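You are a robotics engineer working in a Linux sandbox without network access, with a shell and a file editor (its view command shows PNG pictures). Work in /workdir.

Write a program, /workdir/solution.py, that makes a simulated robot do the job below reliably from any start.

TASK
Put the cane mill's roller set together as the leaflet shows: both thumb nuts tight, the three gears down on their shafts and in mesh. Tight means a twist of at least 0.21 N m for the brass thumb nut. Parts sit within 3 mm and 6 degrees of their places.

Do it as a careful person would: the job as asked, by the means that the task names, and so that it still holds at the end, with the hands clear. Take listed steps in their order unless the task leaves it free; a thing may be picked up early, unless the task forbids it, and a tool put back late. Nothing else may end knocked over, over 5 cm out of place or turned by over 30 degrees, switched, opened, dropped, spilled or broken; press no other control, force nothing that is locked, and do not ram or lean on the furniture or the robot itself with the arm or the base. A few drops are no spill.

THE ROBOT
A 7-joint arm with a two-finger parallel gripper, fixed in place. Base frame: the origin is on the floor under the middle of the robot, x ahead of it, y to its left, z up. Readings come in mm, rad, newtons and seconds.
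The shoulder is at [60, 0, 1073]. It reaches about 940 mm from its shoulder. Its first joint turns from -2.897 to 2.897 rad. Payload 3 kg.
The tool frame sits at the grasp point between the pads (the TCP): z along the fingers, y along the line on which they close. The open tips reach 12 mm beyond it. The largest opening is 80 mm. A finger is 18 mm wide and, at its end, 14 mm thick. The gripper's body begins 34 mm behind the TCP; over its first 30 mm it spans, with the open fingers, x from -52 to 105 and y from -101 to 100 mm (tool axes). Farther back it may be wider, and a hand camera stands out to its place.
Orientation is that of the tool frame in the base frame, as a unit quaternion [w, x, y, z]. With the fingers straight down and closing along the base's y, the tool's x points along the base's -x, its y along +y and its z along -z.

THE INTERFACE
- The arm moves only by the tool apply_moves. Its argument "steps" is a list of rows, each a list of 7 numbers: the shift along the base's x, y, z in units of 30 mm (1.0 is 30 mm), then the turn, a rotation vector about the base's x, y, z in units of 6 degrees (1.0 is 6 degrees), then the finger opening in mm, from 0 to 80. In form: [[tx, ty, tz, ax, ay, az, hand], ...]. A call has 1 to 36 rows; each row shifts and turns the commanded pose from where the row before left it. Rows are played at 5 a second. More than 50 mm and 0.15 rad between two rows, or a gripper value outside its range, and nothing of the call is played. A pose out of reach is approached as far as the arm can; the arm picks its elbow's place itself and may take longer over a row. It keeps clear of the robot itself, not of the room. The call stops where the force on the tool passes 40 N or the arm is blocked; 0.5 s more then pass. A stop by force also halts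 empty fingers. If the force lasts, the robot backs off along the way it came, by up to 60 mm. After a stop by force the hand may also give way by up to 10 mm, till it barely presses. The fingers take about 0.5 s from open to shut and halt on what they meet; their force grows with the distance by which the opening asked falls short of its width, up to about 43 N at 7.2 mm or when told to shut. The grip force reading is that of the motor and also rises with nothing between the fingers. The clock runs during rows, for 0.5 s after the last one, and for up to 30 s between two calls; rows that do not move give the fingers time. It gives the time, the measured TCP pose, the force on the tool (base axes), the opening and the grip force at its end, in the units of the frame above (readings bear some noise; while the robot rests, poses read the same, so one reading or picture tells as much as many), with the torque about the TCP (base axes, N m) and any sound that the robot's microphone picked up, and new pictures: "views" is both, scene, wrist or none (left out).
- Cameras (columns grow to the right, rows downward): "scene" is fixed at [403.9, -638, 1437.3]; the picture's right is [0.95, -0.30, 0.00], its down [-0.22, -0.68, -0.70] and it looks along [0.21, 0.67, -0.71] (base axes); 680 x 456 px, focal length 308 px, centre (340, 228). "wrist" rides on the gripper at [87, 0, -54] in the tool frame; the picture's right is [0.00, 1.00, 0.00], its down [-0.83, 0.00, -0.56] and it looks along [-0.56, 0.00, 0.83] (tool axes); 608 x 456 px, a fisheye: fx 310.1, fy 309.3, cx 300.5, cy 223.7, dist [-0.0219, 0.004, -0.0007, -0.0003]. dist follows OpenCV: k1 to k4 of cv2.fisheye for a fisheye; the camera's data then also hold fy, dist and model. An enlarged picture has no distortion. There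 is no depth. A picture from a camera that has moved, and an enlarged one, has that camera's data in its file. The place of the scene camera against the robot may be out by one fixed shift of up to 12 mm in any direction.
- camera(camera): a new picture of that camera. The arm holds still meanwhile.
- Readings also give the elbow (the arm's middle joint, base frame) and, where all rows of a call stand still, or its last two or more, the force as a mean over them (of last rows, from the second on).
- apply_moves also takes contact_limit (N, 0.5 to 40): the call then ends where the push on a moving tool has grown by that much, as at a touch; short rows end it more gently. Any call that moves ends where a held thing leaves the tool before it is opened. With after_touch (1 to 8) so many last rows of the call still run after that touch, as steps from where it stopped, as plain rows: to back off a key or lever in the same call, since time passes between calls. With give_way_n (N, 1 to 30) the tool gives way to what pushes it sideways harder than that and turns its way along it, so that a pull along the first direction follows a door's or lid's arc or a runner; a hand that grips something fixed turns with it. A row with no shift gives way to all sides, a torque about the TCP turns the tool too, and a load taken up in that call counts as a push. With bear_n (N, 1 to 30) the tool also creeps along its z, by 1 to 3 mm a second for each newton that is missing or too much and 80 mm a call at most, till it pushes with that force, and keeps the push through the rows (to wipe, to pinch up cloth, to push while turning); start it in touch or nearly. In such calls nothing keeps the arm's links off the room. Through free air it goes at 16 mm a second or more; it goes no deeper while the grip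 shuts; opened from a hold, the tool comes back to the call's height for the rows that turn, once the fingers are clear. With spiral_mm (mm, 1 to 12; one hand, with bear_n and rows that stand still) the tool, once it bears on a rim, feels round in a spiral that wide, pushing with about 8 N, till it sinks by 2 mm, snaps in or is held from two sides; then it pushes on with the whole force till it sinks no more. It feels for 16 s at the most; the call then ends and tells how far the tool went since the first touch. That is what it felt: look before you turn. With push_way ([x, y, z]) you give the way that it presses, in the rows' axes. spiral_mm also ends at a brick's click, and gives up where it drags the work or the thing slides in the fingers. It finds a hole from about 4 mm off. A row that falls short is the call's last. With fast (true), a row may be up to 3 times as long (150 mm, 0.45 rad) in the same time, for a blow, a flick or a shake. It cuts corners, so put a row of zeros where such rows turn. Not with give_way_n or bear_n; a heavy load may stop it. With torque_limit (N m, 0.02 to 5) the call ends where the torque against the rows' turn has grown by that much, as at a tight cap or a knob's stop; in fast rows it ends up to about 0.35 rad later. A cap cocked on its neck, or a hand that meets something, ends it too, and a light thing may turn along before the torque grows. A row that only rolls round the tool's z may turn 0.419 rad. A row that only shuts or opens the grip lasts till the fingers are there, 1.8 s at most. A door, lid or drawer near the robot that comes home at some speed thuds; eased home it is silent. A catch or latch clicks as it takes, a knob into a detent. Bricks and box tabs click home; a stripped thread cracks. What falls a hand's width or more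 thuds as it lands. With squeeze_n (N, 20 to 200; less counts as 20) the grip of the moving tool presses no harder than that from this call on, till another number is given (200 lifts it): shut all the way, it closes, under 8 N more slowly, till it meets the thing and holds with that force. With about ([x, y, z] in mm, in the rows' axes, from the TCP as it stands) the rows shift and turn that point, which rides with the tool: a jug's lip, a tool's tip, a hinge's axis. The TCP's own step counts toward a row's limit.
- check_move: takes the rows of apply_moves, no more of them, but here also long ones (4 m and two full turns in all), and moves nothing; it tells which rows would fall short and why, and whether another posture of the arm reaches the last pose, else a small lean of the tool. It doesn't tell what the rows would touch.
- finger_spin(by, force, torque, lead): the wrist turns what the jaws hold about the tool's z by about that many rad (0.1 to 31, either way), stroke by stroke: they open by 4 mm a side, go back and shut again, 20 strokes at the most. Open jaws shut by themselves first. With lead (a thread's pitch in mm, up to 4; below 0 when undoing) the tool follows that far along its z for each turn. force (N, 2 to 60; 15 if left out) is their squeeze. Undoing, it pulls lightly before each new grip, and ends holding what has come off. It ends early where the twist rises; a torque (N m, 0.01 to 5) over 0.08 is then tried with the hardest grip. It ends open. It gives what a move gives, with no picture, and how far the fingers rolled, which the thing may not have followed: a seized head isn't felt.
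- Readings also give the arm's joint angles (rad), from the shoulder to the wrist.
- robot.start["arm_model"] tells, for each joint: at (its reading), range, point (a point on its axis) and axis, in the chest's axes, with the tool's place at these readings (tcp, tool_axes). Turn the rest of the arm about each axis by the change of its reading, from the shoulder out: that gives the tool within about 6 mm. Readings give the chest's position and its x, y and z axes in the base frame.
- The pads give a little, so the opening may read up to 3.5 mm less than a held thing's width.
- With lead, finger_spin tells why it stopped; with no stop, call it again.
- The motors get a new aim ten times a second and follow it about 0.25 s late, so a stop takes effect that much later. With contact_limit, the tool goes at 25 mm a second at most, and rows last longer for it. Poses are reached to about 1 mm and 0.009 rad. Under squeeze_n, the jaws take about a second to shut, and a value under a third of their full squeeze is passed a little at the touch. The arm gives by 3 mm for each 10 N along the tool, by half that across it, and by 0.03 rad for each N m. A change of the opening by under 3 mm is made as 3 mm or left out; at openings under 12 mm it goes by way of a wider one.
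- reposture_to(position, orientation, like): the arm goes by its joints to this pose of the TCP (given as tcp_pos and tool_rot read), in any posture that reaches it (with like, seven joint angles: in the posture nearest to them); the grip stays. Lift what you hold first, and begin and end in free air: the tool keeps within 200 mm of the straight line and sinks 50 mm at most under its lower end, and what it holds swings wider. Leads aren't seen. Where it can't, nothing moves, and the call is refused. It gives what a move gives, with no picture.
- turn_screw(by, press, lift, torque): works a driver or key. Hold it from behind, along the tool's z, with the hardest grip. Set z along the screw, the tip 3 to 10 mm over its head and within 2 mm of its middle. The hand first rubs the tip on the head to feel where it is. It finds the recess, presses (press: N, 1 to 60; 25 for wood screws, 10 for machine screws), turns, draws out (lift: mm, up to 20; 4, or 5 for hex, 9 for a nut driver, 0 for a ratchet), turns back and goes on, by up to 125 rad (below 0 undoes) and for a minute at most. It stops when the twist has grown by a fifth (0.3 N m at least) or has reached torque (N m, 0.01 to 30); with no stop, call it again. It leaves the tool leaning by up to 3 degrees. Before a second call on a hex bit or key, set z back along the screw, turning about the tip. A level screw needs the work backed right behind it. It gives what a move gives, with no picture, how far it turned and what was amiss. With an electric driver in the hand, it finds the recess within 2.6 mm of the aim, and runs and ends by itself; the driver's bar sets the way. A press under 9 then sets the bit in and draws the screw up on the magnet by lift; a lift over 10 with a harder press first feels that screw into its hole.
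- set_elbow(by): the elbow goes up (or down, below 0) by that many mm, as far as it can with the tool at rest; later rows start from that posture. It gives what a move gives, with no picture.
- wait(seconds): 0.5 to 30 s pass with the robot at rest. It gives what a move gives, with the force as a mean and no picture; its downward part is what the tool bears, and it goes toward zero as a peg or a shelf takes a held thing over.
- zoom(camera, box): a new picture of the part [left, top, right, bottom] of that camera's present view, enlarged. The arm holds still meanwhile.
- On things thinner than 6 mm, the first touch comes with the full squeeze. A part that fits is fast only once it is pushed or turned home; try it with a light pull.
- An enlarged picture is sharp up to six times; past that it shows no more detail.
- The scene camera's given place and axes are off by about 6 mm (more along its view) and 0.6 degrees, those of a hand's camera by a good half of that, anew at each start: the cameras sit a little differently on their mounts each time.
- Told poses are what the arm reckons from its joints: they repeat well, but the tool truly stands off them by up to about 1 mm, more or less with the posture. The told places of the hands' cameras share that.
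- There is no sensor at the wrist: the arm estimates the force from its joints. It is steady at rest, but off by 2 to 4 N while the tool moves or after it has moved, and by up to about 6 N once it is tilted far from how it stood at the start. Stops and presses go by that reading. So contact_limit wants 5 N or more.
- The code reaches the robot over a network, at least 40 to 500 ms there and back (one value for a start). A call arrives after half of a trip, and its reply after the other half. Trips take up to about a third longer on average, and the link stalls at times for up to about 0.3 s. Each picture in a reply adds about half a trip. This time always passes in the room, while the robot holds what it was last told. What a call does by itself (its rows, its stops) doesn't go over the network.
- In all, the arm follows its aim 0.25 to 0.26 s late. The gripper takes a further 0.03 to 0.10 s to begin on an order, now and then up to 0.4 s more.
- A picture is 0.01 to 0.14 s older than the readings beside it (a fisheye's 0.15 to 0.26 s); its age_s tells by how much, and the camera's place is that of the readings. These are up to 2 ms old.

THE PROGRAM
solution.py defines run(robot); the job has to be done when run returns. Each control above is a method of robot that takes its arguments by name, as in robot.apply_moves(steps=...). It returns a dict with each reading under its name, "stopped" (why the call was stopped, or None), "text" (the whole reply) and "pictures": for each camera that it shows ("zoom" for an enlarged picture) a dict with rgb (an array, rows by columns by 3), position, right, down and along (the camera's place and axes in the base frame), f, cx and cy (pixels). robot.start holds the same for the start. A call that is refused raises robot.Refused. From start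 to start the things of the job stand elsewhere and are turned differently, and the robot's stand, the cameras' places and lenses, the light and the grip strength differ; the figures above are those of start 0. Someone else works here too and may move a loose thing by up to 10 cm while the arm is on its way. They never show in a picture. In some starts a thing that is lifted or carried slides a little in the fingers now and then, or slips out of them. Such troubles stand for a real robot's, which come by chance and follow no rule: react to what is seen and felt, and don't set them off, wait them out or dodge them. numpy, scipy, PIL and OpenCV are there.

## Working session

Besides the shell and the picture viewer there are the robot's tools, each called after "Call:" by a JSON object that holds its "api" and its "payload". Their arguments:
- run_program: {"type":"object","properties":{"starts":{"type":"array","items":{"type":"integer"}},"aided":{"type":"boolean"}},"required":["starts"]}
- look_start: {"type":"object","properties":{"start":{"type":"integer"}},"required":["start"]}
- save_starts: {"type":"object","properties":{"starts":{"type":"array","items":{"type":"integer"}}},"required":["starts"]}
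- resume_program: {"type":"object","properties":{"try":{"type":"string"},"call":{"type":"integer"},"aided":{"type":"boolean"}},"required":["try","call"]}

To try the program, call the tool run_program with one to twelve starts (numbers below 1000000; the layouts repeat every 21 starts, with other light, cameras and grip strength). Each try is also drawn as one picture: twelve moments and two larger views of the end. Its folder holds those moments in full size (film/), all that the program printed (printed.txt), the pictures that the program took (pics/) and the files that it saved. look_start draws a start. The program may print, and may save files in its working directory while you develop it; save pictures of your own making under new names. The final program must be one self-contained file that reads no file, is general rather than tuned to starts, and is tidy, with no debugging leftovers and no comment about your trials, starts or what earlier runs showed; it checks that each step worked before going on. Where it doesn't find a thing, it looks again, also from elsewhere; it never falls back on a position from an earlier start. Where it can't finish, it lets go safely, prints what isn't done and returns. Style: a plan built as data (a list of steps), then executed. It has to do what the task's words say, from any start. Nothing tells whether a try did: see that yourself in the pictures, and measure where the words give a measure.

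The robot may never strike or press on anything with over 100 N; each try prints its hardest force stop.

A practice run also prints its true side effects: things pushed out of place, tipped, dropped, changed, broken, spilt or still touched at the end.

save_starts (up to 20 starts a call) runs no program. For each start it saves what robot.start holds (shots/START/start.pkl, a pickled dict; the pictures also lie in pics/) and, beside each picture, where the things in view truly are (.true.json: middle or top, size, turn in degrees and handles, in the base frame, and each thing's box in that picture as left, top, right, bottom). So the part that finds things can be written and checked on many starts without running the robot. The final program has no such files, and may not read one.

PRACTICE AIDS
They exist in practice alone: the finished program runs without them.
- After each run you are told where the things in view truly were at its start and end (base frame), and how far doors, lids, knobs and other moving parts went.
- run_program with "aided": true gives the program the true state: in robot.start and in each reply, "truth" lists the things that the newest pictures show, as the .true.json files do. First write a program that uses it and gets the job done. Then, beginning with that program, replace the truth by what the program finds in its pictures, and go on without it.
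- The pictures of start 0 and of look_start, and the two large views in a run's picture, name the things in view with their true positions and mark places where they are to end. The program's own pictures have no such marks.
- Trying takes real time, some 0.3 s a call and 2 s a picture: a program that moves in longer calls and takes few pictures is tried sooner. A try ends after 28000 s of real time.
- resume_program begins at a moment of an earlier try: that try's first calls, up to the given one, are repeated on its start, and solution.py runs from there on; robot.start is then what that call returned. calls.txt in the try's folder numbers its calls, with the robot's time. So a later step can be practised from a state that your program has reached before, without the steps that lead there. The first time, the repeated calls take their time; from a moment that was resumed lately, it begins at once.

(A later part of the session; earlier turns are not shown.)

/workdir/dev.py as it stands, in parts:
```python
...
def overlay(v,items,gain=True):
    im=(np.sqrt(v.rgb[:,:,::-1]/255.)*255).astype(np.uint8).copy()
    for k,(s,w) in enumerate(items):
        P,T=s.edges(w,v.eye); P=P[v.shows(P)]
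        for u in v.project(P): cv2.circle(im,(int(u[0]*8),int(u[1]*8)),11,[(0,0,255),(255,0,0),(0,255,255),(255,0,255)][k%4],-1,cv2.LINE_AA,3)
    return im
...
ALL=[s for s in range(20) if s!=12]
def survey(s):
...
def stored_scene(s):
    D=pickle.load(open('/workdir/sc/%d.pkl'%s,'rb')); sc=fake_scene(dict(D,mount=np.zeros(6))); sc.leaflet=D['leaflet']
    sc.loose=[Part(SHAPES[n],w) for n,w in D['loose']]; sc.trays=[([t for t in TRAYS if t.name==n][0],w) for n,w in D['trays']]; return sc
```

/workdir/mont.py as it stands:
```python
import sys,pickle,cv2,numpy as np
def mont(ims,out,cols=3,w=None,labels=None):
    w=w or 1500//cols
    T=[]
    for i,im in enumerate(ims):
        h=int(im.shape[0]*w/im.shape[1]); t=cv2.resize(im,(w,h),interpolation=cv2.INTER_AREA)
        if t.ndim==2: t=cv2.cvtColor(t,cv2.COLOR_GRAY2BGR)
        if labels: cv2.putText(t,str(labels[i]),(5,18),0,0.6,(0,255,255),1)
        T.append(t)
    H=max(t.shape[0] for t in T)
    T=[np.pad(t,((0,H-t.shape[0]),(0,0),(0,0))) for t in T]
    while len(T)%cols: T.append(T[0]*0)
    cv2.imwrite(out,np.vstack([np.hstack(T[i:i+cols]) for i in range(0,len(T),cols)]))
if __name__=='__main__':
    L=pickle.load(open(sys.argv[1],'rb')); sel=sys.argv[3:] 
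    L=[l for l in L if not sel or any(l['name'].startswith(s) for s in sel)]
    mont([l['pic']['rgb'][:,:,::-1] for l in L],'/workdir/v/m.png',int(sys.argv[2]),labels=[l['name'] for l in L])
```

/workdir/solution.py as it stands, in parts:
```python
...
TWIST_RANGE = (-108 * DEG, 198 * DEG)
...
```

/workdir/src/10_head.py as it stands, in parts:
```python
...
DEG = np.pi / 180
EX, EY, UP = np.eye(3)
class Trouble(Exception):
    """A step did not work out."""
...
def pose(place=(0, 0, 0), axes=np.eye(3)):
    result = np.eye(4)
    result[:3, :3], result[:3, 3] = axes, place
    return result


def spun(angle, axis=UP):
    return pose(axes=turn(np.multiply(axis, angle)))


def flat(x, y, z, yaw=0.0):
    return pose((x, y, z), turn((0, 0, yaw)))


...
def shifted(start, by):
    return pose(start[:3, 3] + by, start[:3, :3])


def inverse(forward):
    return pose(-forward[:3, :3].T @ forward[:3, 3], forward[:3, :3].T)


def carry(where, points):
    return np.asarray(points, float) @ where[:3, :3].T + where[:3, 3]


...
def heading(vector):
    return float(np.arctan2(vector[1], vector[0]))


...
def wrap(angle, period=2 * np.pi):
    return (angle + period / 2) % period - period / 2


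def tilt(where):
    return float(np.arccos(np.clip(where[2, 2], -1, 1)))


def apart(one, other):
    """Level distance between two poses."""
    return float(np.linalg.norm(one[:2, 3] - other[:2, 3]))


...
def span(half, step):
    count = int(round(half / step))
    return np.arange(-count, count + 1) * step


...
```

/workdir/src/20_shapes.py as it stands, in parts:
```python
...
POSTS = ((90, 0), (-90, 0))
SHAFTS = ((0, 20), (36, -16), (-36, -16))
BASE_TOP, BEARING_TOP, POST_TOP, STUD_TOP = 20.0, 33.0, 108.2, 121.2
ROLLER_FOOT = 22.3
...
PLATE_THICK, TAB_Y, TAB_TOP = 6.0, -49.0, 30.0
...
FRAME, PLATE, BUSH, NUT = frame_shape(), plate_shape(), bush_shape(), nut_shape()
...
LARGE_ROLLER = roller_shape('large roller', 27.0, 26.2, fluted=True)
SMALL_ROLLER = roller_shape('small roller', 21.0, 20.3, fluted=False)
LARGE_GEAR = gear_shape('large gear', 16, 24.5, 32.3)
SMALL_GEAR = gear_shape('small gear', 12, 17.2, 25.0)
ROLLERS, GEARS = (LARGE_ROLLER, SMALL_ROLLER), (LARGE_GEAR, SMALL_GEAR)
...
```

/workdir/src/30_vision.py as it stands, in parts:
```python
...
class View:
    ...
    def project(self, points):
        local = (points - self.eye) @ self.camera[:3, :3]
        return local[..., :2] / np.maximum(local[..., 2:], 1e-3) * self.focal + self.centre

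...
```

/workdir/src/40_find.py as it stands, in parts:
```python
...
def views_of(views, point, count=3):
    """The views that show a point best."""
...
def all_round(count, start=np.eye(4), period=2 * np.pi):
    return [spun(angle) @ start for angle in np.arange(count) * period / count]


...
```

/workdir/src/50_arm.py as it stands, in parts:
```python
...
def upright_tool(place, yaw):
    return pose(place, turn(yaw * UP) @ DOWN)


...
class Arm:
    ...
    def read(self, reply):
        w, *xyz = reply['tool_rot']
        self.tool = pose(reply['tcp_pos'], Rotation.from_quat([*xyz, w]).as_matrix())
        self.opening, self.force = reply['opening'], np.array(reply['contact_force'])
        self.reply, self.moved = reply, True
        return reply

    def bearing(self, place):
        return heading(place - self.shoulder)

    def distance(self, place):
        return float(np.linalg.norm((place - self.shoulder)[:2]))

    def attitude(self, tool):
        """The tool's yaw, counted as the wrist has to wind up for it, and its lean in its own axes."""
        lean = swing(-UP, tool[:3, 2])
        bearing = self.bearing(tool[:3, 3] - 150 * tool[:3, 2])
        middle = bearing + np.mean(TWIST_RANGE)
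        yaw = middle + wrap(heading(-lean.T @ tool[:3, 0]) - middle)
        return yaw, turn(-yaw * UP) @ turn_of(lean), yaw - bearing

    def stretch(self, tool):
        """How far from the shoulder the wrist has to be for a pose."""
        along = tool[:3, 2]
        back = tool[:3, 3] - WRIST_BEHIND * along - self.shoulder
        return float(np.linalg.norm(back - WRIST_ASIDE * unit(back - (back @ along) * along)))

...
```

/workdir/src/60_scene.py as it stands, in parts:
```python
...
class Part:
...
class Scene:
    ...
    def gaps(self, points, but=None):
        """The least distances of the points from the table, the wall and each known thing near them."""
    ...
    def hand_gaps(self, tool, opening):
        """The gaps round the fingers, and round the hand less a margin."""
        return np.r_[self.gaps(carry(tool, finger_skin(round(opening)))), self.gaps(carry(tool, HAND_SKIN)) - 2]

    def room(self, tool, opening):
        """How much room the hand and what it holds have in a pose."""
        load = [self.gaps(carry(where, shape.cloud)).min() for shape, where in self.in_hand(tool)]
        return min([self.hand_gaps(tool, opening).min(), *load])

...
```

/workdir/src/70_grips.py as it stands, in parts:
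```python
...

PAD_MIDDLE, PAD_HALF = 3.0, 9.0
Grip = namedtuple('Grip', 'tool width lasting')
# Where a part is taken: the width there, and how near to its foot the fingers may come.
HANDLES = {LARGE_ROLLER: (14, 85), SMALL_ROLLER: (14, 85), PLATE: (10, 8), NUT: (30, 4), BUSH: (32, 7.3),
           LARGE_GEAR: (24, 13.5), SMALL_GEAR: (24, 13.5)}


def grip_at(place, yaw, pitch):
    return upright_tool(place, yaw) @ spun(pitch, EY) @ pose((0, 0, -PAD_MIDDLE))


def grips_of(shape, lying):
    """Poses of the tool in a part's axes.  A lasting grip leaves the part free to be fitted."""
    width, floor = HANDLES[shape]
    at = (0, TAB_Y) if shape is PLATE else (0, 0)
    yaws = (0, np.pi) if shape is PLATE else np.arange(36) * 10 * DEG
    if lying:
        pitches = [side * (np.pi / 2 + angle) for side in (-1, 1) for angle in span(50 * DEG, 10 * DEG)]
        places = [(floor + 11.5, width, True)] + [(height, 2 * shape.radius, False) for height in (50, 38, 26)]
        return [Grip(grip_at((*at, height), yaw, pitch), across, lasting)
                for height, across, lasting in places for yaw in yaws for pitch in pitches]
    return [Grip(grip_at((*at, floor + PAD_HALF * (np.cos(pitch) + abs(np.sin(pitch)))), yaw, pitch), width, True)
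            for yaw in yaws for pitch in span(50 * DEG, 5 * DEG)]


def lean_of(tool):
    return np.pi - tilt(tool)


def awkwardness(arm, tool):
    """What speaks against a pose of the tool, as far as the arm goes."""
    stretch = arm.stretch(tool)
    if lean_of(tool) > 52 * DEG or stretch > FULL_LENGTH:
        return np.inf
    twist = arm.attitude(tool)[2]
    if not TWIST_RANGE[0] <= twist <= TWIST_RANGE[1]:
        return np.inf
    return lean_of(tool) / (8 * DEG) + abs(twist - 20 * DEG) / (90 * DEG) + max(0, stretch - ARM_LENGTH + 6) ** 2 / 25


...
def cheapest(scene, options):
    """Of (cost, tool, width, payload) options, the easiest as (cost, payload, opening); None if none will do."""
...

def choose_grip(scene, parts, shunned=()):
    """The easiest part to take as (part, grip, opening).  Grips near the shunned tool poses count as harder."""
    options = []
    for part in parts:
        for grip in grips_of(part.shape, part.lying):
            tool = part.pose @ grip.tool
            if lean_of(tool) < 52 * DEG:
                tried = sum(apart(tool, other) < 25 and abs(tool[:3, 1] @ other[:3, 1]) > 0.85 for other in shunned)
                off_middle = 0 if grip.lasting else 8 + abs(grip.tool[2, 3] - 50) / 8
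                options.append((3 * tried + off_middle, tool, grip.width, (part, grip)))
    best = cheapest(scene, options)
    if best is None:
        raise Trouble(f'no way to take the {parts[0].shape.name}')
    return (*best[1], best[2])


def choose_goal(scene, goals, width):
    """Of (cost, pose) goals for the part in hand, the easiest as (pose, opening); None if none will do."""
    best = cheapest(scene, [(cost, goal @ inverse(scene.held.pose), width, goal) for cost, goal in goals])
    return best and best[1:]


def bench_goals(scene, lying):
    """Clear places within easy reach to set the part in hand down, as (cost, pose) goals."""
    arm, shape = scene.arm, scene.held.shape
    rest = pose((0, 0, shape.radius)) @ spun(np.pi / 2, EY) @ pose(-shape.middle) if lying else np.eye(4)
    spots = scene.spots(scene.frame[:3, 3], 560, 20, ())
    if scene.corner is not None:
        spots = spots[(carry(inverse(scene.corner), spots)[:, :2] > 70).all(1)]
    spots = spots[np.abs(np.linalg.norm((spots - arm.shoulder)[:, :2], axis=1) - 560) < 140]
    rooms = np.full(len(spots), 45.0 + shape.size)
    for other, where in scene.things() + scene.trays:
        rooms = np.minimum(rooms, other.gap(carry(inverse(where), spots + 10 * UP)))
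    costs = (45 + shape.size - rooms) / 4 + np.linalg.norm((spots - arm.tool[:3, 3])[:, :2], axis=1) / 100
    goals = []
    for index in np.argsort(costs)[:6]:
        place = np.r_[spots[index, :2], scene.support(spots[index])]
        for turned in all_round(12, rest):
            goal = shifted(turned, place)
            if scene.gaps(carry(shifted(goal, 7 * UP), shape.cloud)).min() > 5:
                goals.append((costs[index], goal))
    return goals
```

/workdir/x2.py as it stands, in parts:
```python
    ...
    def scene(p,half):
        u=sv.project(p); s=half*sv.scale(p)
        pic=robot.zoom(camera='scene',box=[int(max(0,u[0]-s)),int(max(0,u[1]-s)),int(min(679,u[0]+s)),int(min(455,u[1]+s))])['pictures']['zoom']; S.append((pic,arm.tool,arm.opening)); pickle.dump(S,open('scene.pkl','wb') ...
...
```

View /workdir/start0/pics/000_scene.png

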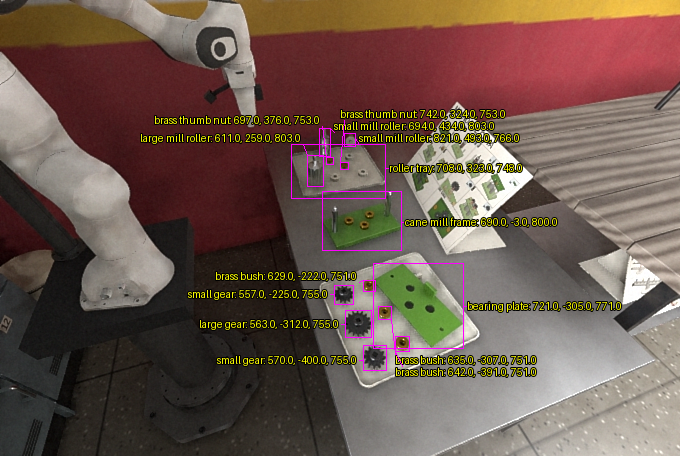

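```bash
cd /workdir && export OMP_NUM_THREADS=1 OPENBLAS_NUM_THREADS=1 && cat > c15.py <<'E'
from dev import *
for s in ALL:
    sc=stored_scene(s); arm=sc.arm
    for p in sc.loose:
        if p.lying:
            b=arm.bearing(p.middle)
            print(s,p.shape.name,'r foot/mid/top',[round(arm.distance(carry(p.pose,(0,0,h)))) for h in (0,46,119)],'z',[round(carry(p.pose,(0,0,h))[2]-sc.level) for h in (0,46,119)],'axis-bearing',round(wrap(heading(p.pose[:3,2])-b)/DEG),'tilt',round(tilt(p.pose)/DEG))
E
python3 c15.py; ls runs/019_start1/ runs/018_start0; tail -5 runs/016*/printed.txt; cat runs/010_start12/printed.txt | cut -c1-260 | tail -42
```

```text
0 small roller r foot/mid/top [866, 897, 948] z [42, 30, 9] axis-bearing 44 tilt 106
1 large roller r foot/mid/top [629, 639, 661] z [25, 25, 25] axis-bearing -74 tilt 90
3 small roller r foot/mid/top [826, 858, 909] z [39, 27, 8] axis-bearing 44 tilt 105
3 large roller r foot/mid/top [516, 497, 475] z [25, 25, 24] axis-bearing -110 tilt 90
4 small roller r foot/mid/top [789, 822, 877] z [19, 19, 20] axis-bearing 42 tilt 90
13 small roller r foot/mid/top [701, 658, 590] z [38, 38, 37] axis-bearing 160 tilt 90
14 large roller r foot/mid/top [605, 559, 486] z [26, 28, 31] axis-bearing -177 tilt 87
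15 small roller r foot/mid/top [853, 819, 769] z [25, 25, 24] axis-bearing 135 tilt 90
15 large roller r foot/mid/top [548, 537, 527] z [26, 28, 29] axis-bearing -100 tilt 89
15 small roller r foot/mid/top [807, 842, 899] z [27, 25, 22] axis-bearing 39 tilt 92
16 large roller r foot/mid/top [538, 522, 504] z [28, 27, 26] axis-bearing -107 tilt 91
17 small roller r foot/mid/top [799, 825, 870] z [22, 22, 21] axis-bearing 54 tilt 91
runs/018_start0:
calls.txt
film
film.png
log.pkl
pics
printed.txt
recal.pkl
solution.py
survey.pkl

runs/019_start1/:
calls.txt
film
film.png
log.pkl
pics
printed.txt
solution.py
survey.pkl
      [([434.0, 375.0, 863.0], -71.0), ([499.0, 543.0, 863.0], -19.0)]
0.8  turned -20.4 0.06 [0.19, 0.11, 0.26] None 28.8 23.0 614.0
      [([434.0, 375.0, 863.0], -71.0), ([499.0, 543.0, 863.0], -19.0)]
1.0  turned -21.3 0.0 [0.27, -0.03, -0.05] None 29.2 23.2 621.1
      [([434.0, 375.0, 863.0], -71.0), ([499.0, 543.0, 863.0], -19.0)]
bearing plate far [703.19 338.84 756.30] yaw -61.0 tilt 0.0 0.8
   near [703.23 338.93 756.41] yaw -61.0 tilt 0.0 0.83
    down [660.  315.1 776.6] F [-0.7 -0.2 -0.1] M [-0.08, 0.03, 0.17] op 23.7 0.0  
    shut [659.8 315.  776.5] F [-0.6  0.  -0.1] M [-0.14, 0.2, 0.19] op 9.9 23.2  
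    lift [659.6 314.6 806.3] F [-1.1 -0.8 -3.9] M [-0.02, 0.05, -0.04] op 9.9 23.0  
    weight [659.7 314.6 806.2] F [-1.2 -0.1 -2.7] M [-0.06, 0.02, -0.03] op 9.9 22.5  
   inhand [  0.37 -49.26  20.43] was [  0.14 -49.6   20.03] rot [0.16 0.37 0.13] 0.87
twist 15.877108745335045
   frame [467.90 458.42 740.44] yaw -111.5 tilt 0.1 0.0
   inhand [  0.33 -49.1   20.18] was [  0.37 -49.26  20.43] rot [-0.15 -0.13 -0.06] 0.77
    insert [423.  477.5 868.3] F [ 0.2 -1.   2.4] M [0.28, -0.09, 0.08] op 9.9 23.2  
   foot [ 0.82  0.41 -0.28]
   inhand [  0.24 -49.01  19.89] was [  0.33 -49.1   20.18] rot [-0.13 -0.03 -0.17] 0.71
    open [422.6 477.2 868.4] F [ 0.2 -1.2  0.9] M [0.15, 0.01, 0.09] op 23.7 0.2  
   placed [467.63 459.13 848.17] yaw -111.5 tilt 0.8 [-0.15  0.52 -0.47] 0.87
thumb nut far [280.22 614.81 743.81] yaw 35.1 tilt 0.0 0.74
   near [280.23 615.10 743.14] yaw 35.2 tilt 0.0 0.72
    down [280.6 614.9 759.7] F [-1.7 -0.7 -0.1] M [0.1, -0.18, 0.07] op 43.7 0.0  
    shut [280.5 614.9 759.8] F [-1.8 -1.4 -0.1] M [0.2, -0.13, 0.07] op 29.4 22.8  
    lift [279.7 615.7 790.3] F [-0.3 -0.7  0.2] M [0.02, -0.08, -0.06] op 29.4 22.7  
    weight [279.8 615.7 790.3] F [-0.2 -0.7  0.3] M [0.01, -0.07, -0.05] op 29.4 22.8  
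   inhand [-0.84  0.2  17.06] was [-0.19  0.34 16.66] rot [0.   0.43 0.  ] 0.89
   inhand [-1.03  0.14 17.15] was [-0.84  0.2  17.06] rot [ 0.06 -0.19  0.  ] 0.96
    touch [433.9 374.2 876.6] F [-0.2 -0.3  2.3] M [-0.14, 0.0, -0.01] op 29.4 22.7 stopped in row 4: the force on the tool changed by as much as was asked; the commanded pose now lies on the row's line, as far along as the tool got 
   foot [-0.18  0.16  4.7 ]
{'stopped': None, 'clock': 233.5, 'tcp_pos': [434.3, 375.0, 875.8], 'tool_rot': [-0.004, 0.741, 0.671, 0.0], 'contact_force': [-1.0, -1.8, 0.2], 'mean force': [-0.98, -1.71, 0.0], 'moment': [0.23, -0.03, -0.03], 'opening': 45.8, 'finger_force': 0.1, 'fingers r
{'stopped': None, 'clock': 303.5, 'tcp_pos': [434.9, 374.6, 874.1], 'tool_rot': [-0.001, 0.223, 0.975, 0.0], 'contact_force': [0.4, -0.3, 0.8], 'mean force': [0.17, -0.48, 1.0], 'moment': [0.06, -0.03, -0.05], 'opening': 45.1, 'finger_force': 0.2, 'fingers rol
{'stopped': 'the twist at the wrist rose to the torque asked for', 'clock': 378.6, 'tcp_pos': [434.2, 375.1, 876.9], 'tool_rot': [0.001, -0.517, 0.856, 0.0], 'contact_force': [0.3, -1.1, 1.8], 'mean force': [0.36, -1.17, 1.75], 'moment': [0.09, -0.04, 0.0], 'o
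   placed [-2.16 -1.95  1.54] 0.8157894736842105
thumb nut far [118.88 774.37 739.62] yaw 152.0 tilt 0.0 0.75
   near [118.78 774.60 739.53] yaw 152.0 tilt 0.0 0.71
    down [119.  774.4 757.6] F [-0.3 -0.4  0. ] M [0.07, -0.03, 0.06] op 44.6 0.0  
    shut [119.  774.3 757.2] F [-0.3 -0.7 -0.1] M [0.06, -0.03, 0.07] op 29.2 23.2  
    lift [119.2 774.6 786.7] F [ 0.5 -0.9 -0.3] M [0.06, 0.04, -0.04] op 29.2 23.1  
    weight [119.2 774.9 787. ] F [ 0.4 -0.8 -0.2] M [0.03, 0.04, -0.04] op 29.2 22.9  
   inhand [-1.93  0.15 18.15] was [-0.33  0.25 17.67] rot [ 0.12  0.61 -0.02] 0.91
   inhand [-2.18  0.1  18.32] was [-1.93  0.15 18.15] rot [ 0.14 -0.13 -0.02] 0.89
    touch [499.5 540.6 878. ] F [-0.6 -1.9  1.1] M [0.12, 0.0, 0.01] op 29.2 23.1 stopped in row 4: the force on the tool changed by as much as was asked; the commanded pose now lies on the row's line, as far along as the tool got 
   foot [ 0.11 -0.03  5.15]
{'stopped': None, 'clock': 474.1, 'tcp_pos': [499.2, 542.8, 876.6], 'tool_rot': [-0.001, 0.573, 0.82, 0.0], 'contact_force': [-0.3, -1.6, 0.5], 'mean force': [-0.32, -1.53, 0.53], 'moment': [0.11, 0.05, 0.04], 'opening': 45.8, 'finger_force': 0.2, 'fingers rol
{'stopped': 'the twist at the wrist rose to the torque asked for', 'clock': 551.1, 'tcp_pos': [499.1, 542.8, 875.3], 'tool_rot': [0.005, 0.298, 0.954, -0.002], 'contact_force': [-0.8, -1.0, 1.7], 'mean force': [-0.85, -0.9, 1.74], 'moment': [0.06, -0.09, -0.12
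   placed [-2.01 -0.13 -1.02] 0.8157894736842105
```

```bash
cd /workdir && export OMP_NUM_THREADS=1 OPENBLAS_NUM_THREADS=1 && cat > c15.py <<'E'
from dev import *
sc=stored_scene(0); arm=sc.arm
p=[p for p in sc.loose if p.lying][0]; R=[]
for h in (50,38,26,20,15):
  for skew in (0,-20,20,-30,30):
    best=None
    for yaw in np.arange(72)*5*DEG:
        for pitch in [s*(np.pi/2+a) for s in (-1,1) for a in span(60*DEG,5*DEG)]:
            g=upright_tool((0,0,h),yaw)@spun(np.sign(pitch)*np.pi/2,EY)@spun(skew*DEG)@spun(pitch-np.sign(pitch)*np.pi/2,EY)@pose((0,0,-3))
            t=p.pose@g
            if lean_of(t)>55*DEG or arm.stretch(t)>722: continue
            tw=arm.attitude(t)[2]
            if not TWIST_RANGE[0]<tw<TWIST_RANGE[1]: continue
            w=42/np.cos(skew*DEG)+18*abs(np.tan(skew*DEG))
            r=sc.hand_gaps(t,w+7).min()
            k=min(r,3)-max(0,arm.stretch(t)-714)/3
            if best is None or k>best[0]: best=(round(k,1),round(r,1),round(arm.stretch(t),1),round(lean_of(t)/DEG),round(tw/DEG),round(yaw/DEG),round(pitch/DEG))
    print(h,skew,best)
E
python3 c15.py; grep -E "inhand|placed|foot|shaft" runs/014*/printed.txt | cut -c1-150 | head -50
```

```text
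50 0 (np.float64(-33.5), np.float64(-30.8), 722.0, 50, 72, 240, -140)
50 -20 (np.float64(-34.4), np.float64(-31.8), 722.0, 49, -76, 35, 145)
50 20 (np.float64(-29.2), np.float64(-26.5), 722.0, 50, 42, 250, -130)
50 -30 None
50 30 (np.float64(-26.0), np.float64(-23.3), 722.0, 51, 29, 260, -135)
38 0 (np.float64(-4.2), np.float64(-2.0), 720.7, 36, 60, 255, -130)
38 -20 (np.float64(-7.4), np.float64(-5.6), 719.3, 37, -94, 55, 130)
38 20 (np.float64(-3.3), np.float64(-2.0), 717.9, 39, 36, 265, -130)
38 -30 (np.float64(-7.1), np.float64(-5.0), 720.5, 36, -78, 45, 140)
38 30 (np.float64(-3.0), np.float64(-2.0), 716.9, 41, 195, 115, 150)
26 0 (np.float64(-2.0), np.float64(-2.0), 712.1, 36, 61, 255, -130)
26 -20 (np.float64(-2.1), np.float64(-2.0), 714.4, 34, -93, 60, 135)
26 20 (np.float64(-2.0), np.float64(-2.0), 710.0, 39, 37, 260, -125)
26 -30 (np.float64(-2.0), np.float64(-2.0), 711.9, 36, -77, 45, 140)
26 30 (np.float64(-2.0), np.float64(-2.0), 713.1, 36, 196, 115, 145)
20 0 (np.float64(-2.0), np.float64(-2.0), 710.2, 35, 59, 250, -120)
20 -20 (np.float64(-2.0), np.float64(-2.0), 706.2, 37, -93, 55, 130)
20 20 (np.float64(-2.0), np.float64(-2.0), 712.7, 38, 35, 255, -115)
20 -30 (np.float64(-1.1), np.float64(-1.1), 712.0, 33, 101, 230, -140)
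20 30 (np.float64(-1.1), np.float64(-1.1), 710.5, 34, 18, 290, -140)
15 0 (np.float64(-2.0), np.float64(-2.0), 711.3, 34, 56, 250, -115)
15 -20 (np.float64(-1.6), np.float64(-1.1), 715.6, 39, -88, 65, 150)
15 20 (np.float64(-2.0), np.float64(-2.0), 708.9, 38, 35, 255, -115)
15 -30 (np.float64(0.5), np.float64(0.5), 711.2, 31, -85, 55, 130)
15 30 (np.float64(0.3), np.float64(0.3), 707.0, 34, 18, 290, -140)
   inhand [ 0.12  0.13 19.53] was [-0.29  0.36 19.65] rot [-0.17  0.12  0.02] 0.95
   inhand [-0.06  0.13 19.7 ] was [ 0.12  0.13 19.53] rot [ 0.07 -0.33  0.01] 0.95
   foot [ 0.01 -0.45 16.54]
   foot [0.58 0.64 1.94]
   inhand [ 0.53  0.02 19.77] was [-0.06  0.13 19.7 ] rot [-0.03 -0.45 -0.  ] 0.83
   placed [0.08 0.29 1.13] 0.95
   inhand [-0.35 -0.45 19.01] was [-0.43 -0.67 19.33] rot [ 0.15 -1.22  0.07] 0.93
   inhand [ 0.01 -0.35 18.75] was [-0.35 -0.45 19.01] rot [ 0.04 -0.    0.02] 0.95
   foot [ 1.38  0.48 33.22]
   foot [2.05 1.02 2.42]
   inhand [ 0.02 -0.48 18.93] was [ 0.01 -0.35 18.75] rot [-0.15  0.56 -0.06] 0.5
   placed [-0.09 -0.48 -0.72] 0.83
   inhand [ 0.43  0.1  21.69] was [-0.05  0.23 22.24] rot [-0.1  -0.67 -0.02] 0.95
   inhand [ 0.58  0.04 21.63] was [ 0.43  0.1  21.69] rot [0.04 0.03 0.01] 0.99
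   foot [0.39 0.14 1.25]
   inhand [ 0.61  0.06 21.27] was [ 0.58  0.04 21.63] rot [ 0.07 -0.13  0.02] 0.88
   placed [-0.01 -0.01  1.63] 0.85
   inhand [ 0.16 -0.17 25.44] was [-0.11 -0.49 25.47] rot [ 0.17  0.18 -0.28] 0.91
   shaft [485.19 452.00 762.08] yaw -21.3 tilt 0.0 [0.44 0.26 0.12] 0.9411764705882353 51
   inhand [ 0.28 -0.15 25.33] was [ 0.16 -0.17 25.44] rot [-0.   -0.02 -0.03] 0.93
   foot [-0.01 -0.14  2.31]
   inhand [ 0.39 -0.14 25.23] was [ 0.28 -0.15 25.33] rot [ 0.08  0.4  -0.92] 0.92
   placed [484.46 451.68 863.75] yaw 69.6 tilt 0.1 [-0.29 -0.05  1.89] 0.9
   inhand [ 0.31 -0.05 26.04] was [ 0.45  0.02 25.99] rot [-0.02  0.33  0.53] 0.91
   shaft [438.12 431.72 762.09] yaw -22.0 tilt 0.0 [-0.12  0.68  0.1 ] 0.9803921568627451 51
   inhand [ 0.34 -0.07 26.02] was [ 0.31 -0.05 26.04] rot [ 0.02 -0.04 -0.02] 0.87
   foot [ 0.49  0.15 14.02]
   foot [0.29 0.45 2.02]
   inhand [ 0.3  -0.07 25.92] was [ 0.34 -0.07 26.02] rot [0.03 0.32 0.82] 0.89
   placed [437.92 431.10 864.66] yaw -22.4 tilt 0.2 [-0.32  0.06  2.8 ] 0.89
   inhand [-0.75  0.03 25.88] was [-0.42  0.09 25.72] rot [-0.03  0.14 -0.16] 0.93
   shaft [464.35 498.67 761.95] yaw -21.9 tilt 0.0 [0.29 0.43 0.03] 1.0 51
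   inhand [-0.7   0.01 25.89] was [-0.75  0.03 25.88] rot [0.01 0.19 0.08] 0.94
   foot [-0.18  0.31 13.66]
   foot [-0.42  0.2   2.16]
   inhand [-0.41  0.04 25.73] was [-0.7   0.01 25.89] rot [0.02 0.45 0.01] 0.97
   placed [463.11 498.58 863.88] yaw 67.4 tilt 0.2 [-0.95  0.33  2.02] 0.89
```

```bash
cd /workdir && export OMP_NUM_THREADS=1 OPENBLAS_NUM_THREADS=1 && cat > c16.py <<'E'
from dev import *
S=survey(0); sc=stored_scene(0); arm=sc.arm
p=[p for p in sc.loose if p.lying][0]
vs=views_of(S['outer']+S['inner'],p.middle,2); ims=[]
for v in vs:
    im=overlay(v,[(p.shape,p.pose)]+sc.trays); c=v.project(p.middle).astype(int); x,y=np.clip(c-130,0,608-260); ims.append(cv2.resize(im[y:y+260,x:x+260],(650,650)))
cv2.imwrite('v/m.png',np.hstack(ims))
T=[w for s,w in sc.trays if s.name=='roller tray'][0]
print([carry(inverse(T),carry(p.pose,(0,0,h))) for h in (0,12,46,81,119)], wrap(heading(T[:3,0])-arm.bearing(p.middle))/DEG)
E
python3 c16.py
```

```text
[array([-117.36,   97.34,   42.72]), array([-128.67,   99.6 ,   39.39]), array([-160.7 ,  106.  ,   29.97]), array([-193.68,  112.59,   20.27]), array([-229.48,  119.75,    9.74])] -124.67343367121896
```

View /workdir/v/m.png

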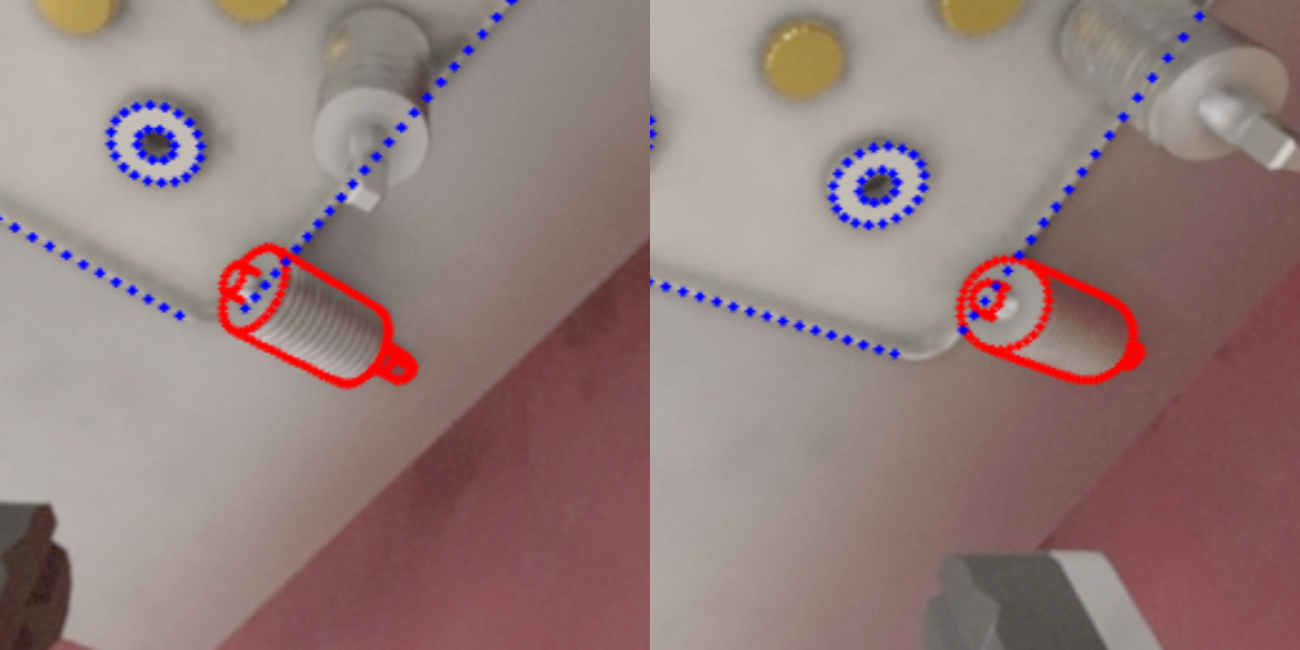

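```bash
cd /workdir && export OMP_NUM_THREADS=1 OPENBLAS_NUM_THREADS=1 && sed -i 's/^p=\[p for p in sc.loose if p.lying\]\[0\]; R=\[\]/p=[p for p in sc.loose if p.lying][0]; sc.loose=[q for q in sc.loose if q is p or q.shape not in ROLLERS]/; s/print(h,skew,best)/print(h,skew,best and [float(x) for x in best])/; s/for h in (50,38,26,20,15)/for h in (38,32,26,20)/; s/(0,-20,20,-30,30)/(0,-20,20)/' c15.py && python3 c15.py
```

```text
38 0 [-4.2, -2.0, 720.7, 36.0, 60.0, 255.0, -130.0]
38 -20 [-7.4, -5.6, 719.3, 37.0, -94.0, 55.0, 130.0]
38 20 [-3.3, -2.0, 717.9, 39.0, 36.0, 265.0, -130.0]
32 0 [-2.1, -2.0, 714.2, 39.0, 63.0, 255.0, -135.0]
32 -20 [-3.2, -1.2, 720.1, 33.0, 82.0, 240.0, -125.0]
32 20 [1.0, 2.5, 718.3, 35.0, 35.0, 265.0, -125.0]
26 0 [-0.4, -0.4, 713.6, 36.0, 61.0, 260.0, -135.0]
26 -20 [-0.5, -0.3, 714.7, 34.0, -95.0, 60.0, 130.0]
26 20 [2.5, 2.5, 713.9, 35.0, 35.0, 265.0, -125.0]
20 0 [0.0, 0.0, 710.9, 33.0, 59.0, 255.0, -125.0]
20 -20 [0.0, 0.0, 713.1, 34.0, -100.0, 60.0, 120.0]
20 20 [2.5, 2.5, 709.5, 35.0, 35.0, 265.0, -125.0]
```

```bash
cd /workdir
cut -c1-200 runs/016*/printed.txt | grep -v "^      \["; grep "fingers r" runs/010_start12/printed.txt | cut -c230-600; ls runs/010_start12; tail -3 runs/010_start12/calls.txt | cut -c1-300; grep -i "spiral" -A1 runs/014*/printed.txt | cut -c1-500
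```

```text
[498.34 542.96 853.78] yaw -0.1 tilt 0.0 0.9358974358974359
0.2 stopped in row 4: the torque grew by the amount asked; the commanded p turned -3.9 -0.2 [0.25, -0.24, -0.26] None 28.8 23.2 567.9
0.25 stopped in row 3: the torque grew by the amount asked; the commanded p turned -0.8 -0.06 [-0.05, -0.01, -0.1] None 28.8 23.2 572.6
0.3 stopped in row 3: the torque grew by the amount asked; the commanded p turned -0.8 -0.02 [-0.06, 0.03, -0.01] None 28.8 23.2 577.4
0.35  turned -21.1 -0.01 [0.05, -0.13, -0.04] None 29.2 23.0 585.0
0.4 stopped in row 8: the torque grew by the amount asked; the commanded p turned -9.1 -0.16 [0.1, -0.02, -0.21] None 28.8 23.0 590.7
0.5  turned -20.9 -0.13 [0.06, 0.01, -0.08] None 29.4 22.8 599.0
0.6  turned -20.5 -0.19 [0.06, 0.06, 0.21] None 29.4 23.2 606.7
0.8  turned -20.4 0.06 [0.19, 0.11, 0.26] None 28.8 23.0 614.0
1.0  turned -21.3 0.0 [0.27, -0.03, -0.05] None 29.2 23.2 621.1
'finger_force': 0.1, 'fingers rolled': 18.151, 'strokes': 7}
inger_force': 0.2, 'fingers rolled': 15.376, 'strokes': 7}
moment': [0.09, -0.04, 0.0], 'opening': 44.6, 'finger_force': 0.1, 'fingers rolled': 11.03, 'strokes': 8}
inger_force': 0.2, 'fingers rolled': 17.802, 'strokes': 7}
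, 'moment': [0.06, -0.09, -0.12], 'opening': 44.9, 'finger_force': 0.0, 'fingers rolled': 18.151, 'strokes': 8}
calls.txt
film
film.png
log.pkl
pics
printed.txt
solution.py
145 552.2 s apply_moves
146 553.3 s apply_moves
147 553.7 s zoom
    spiral [485.6 451.9 869.7] F [-0.7 -3.2  7.7] M [0.03, -0.21, -0.17] op 30.4 22.9  
clock: 595.6
--
    spiral [440.7 432.9 869.4] F [-0.4 -0.8  0. ] M [0.0, -0.03, -0.04] op 30.6 23.4 stopped in row 2: it sank and bears again, or is held from t 
clock: 627.1
```

```bash
cd /workdir && python3 - <<'E'
import re
p='src/70_grips.py'; s=open(p).read()
old=s[s.index('PAD_MIDDLE, PAD_HALF'):s.index('def lean_of')]
new='''PAD_MIDDLE, PAD_HALF = 3.0, 9.0
REGRIP_COST = 8.0
# The tool's pose in the part's axes, the part's width between the pads and across their whole face,
# and whether the part can be fitted in that grip.
Grip = namedtuple('Grip', 'tool width girth lasting')
# Where a part is taken: the width there, and how near to its foot the fingers may come.
HANDLES = {LARGE_ROLLER: (14, 85), SMALL_ROLLER: (14, 85), PLATE: (10, 8), NUT: (30, 4), BUSH: (32, 7.3),
           LARGE_GEAR: (24, 13.5), SMALL_GEAR: (24, 13.5)}


def grip_at(place, yaw, *turns):
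    return functools.reduce(np.matmul, turns, upright_tool(place, yaw)) @ pose((0, 0, -PAD_MIDDLE))


@functools.cache
def grips_of(shape, lying):
    width, floor = HANDLES[shape]
    at = (0, TAB_Y) if shape is PLATE else (0, 0)
    yaws = (0, np.pi) if shape is PLATE else np.arange(36) * 10 * DEG
    if not lying:
        return [Grip(grip_at((*at, floor + PAD_HALF * (np.cos(pitch) + abs(np.sin(pitch)))), yaw, spun(pitch, EY)),
                     width, width, True) for yaw in yaws for pitch in span(50 * DEG, 5 * DEG)]
    barrel = 2 * shape.radius
    places = [(floor + 11.5, 0, width)] + [(height, skew, barrel) for height in (50, 38, 26) for skew in span(0.35, 0.35)]
    return [Grip(grip_at((*at, height), yaw, spun(side * np.pi / 2, EY), spun(skew), spun(pitch, EY)), across,
                 across / np.cos(skew) + PAD_HALF * abs(np.tan(skew)), height > floor)
            for height, skew, across in places for yaw in yaws for side in (-1, 1) for pitch in span(50 * DEG, 7 * DEG)]


'''
s=s.replace(old,new)
old=s[s.index('def choose_grip'):s.index('def choose_goal')]
new='''def choose_grip(scene, parts, seat, shunned):
    """The easiest part to take as (part, grip, opening).  Grips near the shunned tool poses count as harder."""
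    options = []
    for part in parts:
        for grip in grips_of(part.shape, part.lying):
            tool = part.pose @ grip.tool
            if tool[2, 2] < -np.cos(MOST_LEAN):
                cost = 3 * sum(apart(tool, other) < 25 and abs(tool[:3, 1] @ other[:3, 1]) > 0.85 for other in shunned)
                if not grip.lasting:
                    cost += REGRIP_COST + abs(grip.tool[2, 3] - 50) / 8 + (grip.girth - grip.width) / 2
                if part.shape is PLATE:
                    cost += min(awkwardness(scene.arm, seat @ grip.tool), REGRIP_COST)
                options.append((cost, tool, grip.girth, (part, grip)))
    best = cheapest(scene, options)
    if best is None:
        raise Trouble(f'there is no way to take the {parts[0].shape.name}')
    return (*best[1], best[2])


'''
s=s.replace(old,new)
s=s.replace("REGRIP_COST = 8.0\n","MOST_LEAN, REGRIP_COST = 52 * DEG, 8.0\n").replace("lean_of(tool) > 52 * DEG or","lean_of(tool) > MOST_LEAN or")
s=s.replace("""            if scene.gaps(carry(shifted(goal, 7 * UP), shape.cloud)).min() > 5:
                goals.append((costs[index], goal))
""","""            if scene.gaps(carry(shifted(goal, 7 * UP), shape.cloud)).min() > 5:
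                goals += [(costs[index], goal @ rolled) for rolled in all_round(36 if lying else 1)]
""")
open(p,'w').write(s)
E
cat > c14.py <<'E'
from dev import *
import time
SEATS=[(LARGE_ROLLER,flat(*SHAFTS[0],ROLLER_FOOT))]+[(SMALL_ROLLER,flat(*s,ROLLER_FOOT)) for s in SHAFTS[1:]]+[(PLATE,flat(0,0,POST_TOP))]+[(NUT,flat(*s,POST_TOP+6)) for s in POSTS]+[(BUSH,flat(*s,POST_TOP)) for s in SHAFTS]+[(g,flat(*s,123.3)) for g,s in zip((LARGE_GEAR,SMALL_GEAR,SMALL_GEAR),SHAFTS)]
for s in map(int,sys.argv[1:]):
    sc=stored_scene(s); arm=sc.arm; t0=time.time(); out=[]
    for sh,seat in SEATS:
        P=[p for p in sc.loose if p.shape is sh]; nm=sh.name[0]+sh.name.split()[-1][0]
        try: p,g,op=choose_grip(sc,P,sc.frame@seat,[])
        except Exception as e: out.append(nm+' NOGRIP'); sc.fitted.append((sh,seat)); continue
        t=p.pose@g.tool; room=np.sort(sc.hand_gaps(t,op)); txt=''
        if lean_of(t)>9*DEG or p.lying or op-g.girth<10 or arm.stretch(t)>712: txt+='%s lean%d tw%d d%d sp%d r%.1f%s'%('L' if p.lying else '',lean_of(t)/DEG,arm.attitude(t)[2]/DEG,arm.stretch(t),op-g.girth,room[0],'' if g.lasting else ' h%d g%d'%(g.tool[2,3],g.girth-g.width))
        sc.loose.remove(p); arm.tool=t
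        if not g.lasting:
            sc.held=Part(sh,inverse(g.tool)); r=choose_goal(sc,bench_goals(sc,True),g.width); txt+=' bench %s'%(r and (round(arm.distance(r[0][:3,3])),round(lean_of(r[0]@g.tool)/DEG)),)
        sc.held=Part(sh,inverse(g.tool if sh not in ROLLERS else grip_at((0,0,94),0)))
        n=1 if sh is PLATE else 4 if sh in GEARS else 36
        r=choose_goal(sc,[(0,sc.frame@seat@w) for w in all_round(n)],HANDLES[sh][0])
        if r is None: txt+=' NOGOAL bench %s'%(choose_goal(sc,bench_goals(sc,False),g.width) is not None)
        else:
            t=r[0]@inverse(sc.held.pose); room=np.sort(sc.hand_gaps(t,r[1]))
            if arm.stretch(t)>712 or room[0]<1.2: txt+=' >sp%d d%d r%.1f'%(r[1]-HANDLES[sh][0],arm.stretch(t),room[0])
        if txt: out.append(nm+' '+txt)
        sc.held=None; sc.fitted.append((sh,seat))
    print(s,' | '.join(out),'(%.0fs)'%(time.time()-t0),flush=True)
E
export OMP_NUM_THREADS=1 OPENBLAS_NUM_THREADS=1; python3 c14.py 0 1 2 3 4 5 6 7 8 9 > /tmp/a & python3 c14.py 10 11 13 14 15 16 17 18 19 > /tmp/b; wait; cat /tmp/a /tmp/b
```

```text
0 sr L lean31 tw33 d718 sp14 r4.3 h24 g5 bench None (15s)
1 lr L lean3 tw109 d562 sp14 r5.0 (17s)
2 sr  lean15 tw19 d705 sp14 r4.0 (12s)
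3 lr L lean2 tw73 d397 sp14 r5.0 | sr L lean22 tw51 d705 sp14 r3.2 h36 g0 bench None (14s)
4 sr  lean34 tw10 d708 sp14 r4.0 | sr L lean14 tw44 d713 sp14 r5.2 h49 g0 bench (505, 14) | bp  NOGOAL bench True | tn  lean0 tw-39 d616 sp7 r3.0 (16s)
5 tn  lean20 tw27 d705 sp14 r2.9 | tn  lean35 tw179 d705 sp14 r2.6 (11s)
6 sr  lean14 tw16 d700 sp14 r4.0 (12s)
7  (10s)
8 sr  lean24 tw7 d708 sp14 r4.0 (11s)
9 sr  lean20 tw18 d707 sp14 r4.0 | sr NOGRIP | tn  lean10 tw17 d700 sp14 r4.1 | sg  lean10 tw70 d426 sp14 r1.5 (13s)
10  (10s)
11 bp  lean3 tw-64 d712 sp14 r2.0 | sg  lean10 tw87 d548 sp14 r1.5 (11s)
13 sr L lean3 tw-21 d532 sp14 r5.0 (12s)
14 lr L lean3 tw3 d439 sp14 r5.0 | sr  lean9 tw23 d698 sp14 r4.0 | tn  lean10 tw20 d709 sp14 r2.0 (11s)
15 lr L lean2 tw83 d459 sp14 r5.0 | sr L lean14 tw-44 d668 sp14 r5.0 | sr L lean19 tw42 d714 sp14 r4.2 h24 g0 bench (450, 21) (13s)
16 lr L lean1 tw77 d427 sp14 r5.0 | sr  lean29 tw22 d707 sp14 r4.0 | bp  lean4 tw-99 d714 sp14 r2.0 | tn  lean10 tw45 d712 sp14 r2.8 (11s)
17 sr  lean24 tw15 d704 sp14 r4.0 | sr L lean15 tw56 d704 sp14 r5.2 h49 g0 bench (484, 14) | bp  lean16 tw-21 d709 sp14 r2.0 | tn  >sp14 d715 r4.0 (11s)
18 sr  lean19 tw18 d706 sp14 r4.0 | tn  lean9 tw53 d707 sp14 r3.4 (12s)
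19 sr  lean14 tw17 d709 sp14 r4.0 (13s)
```

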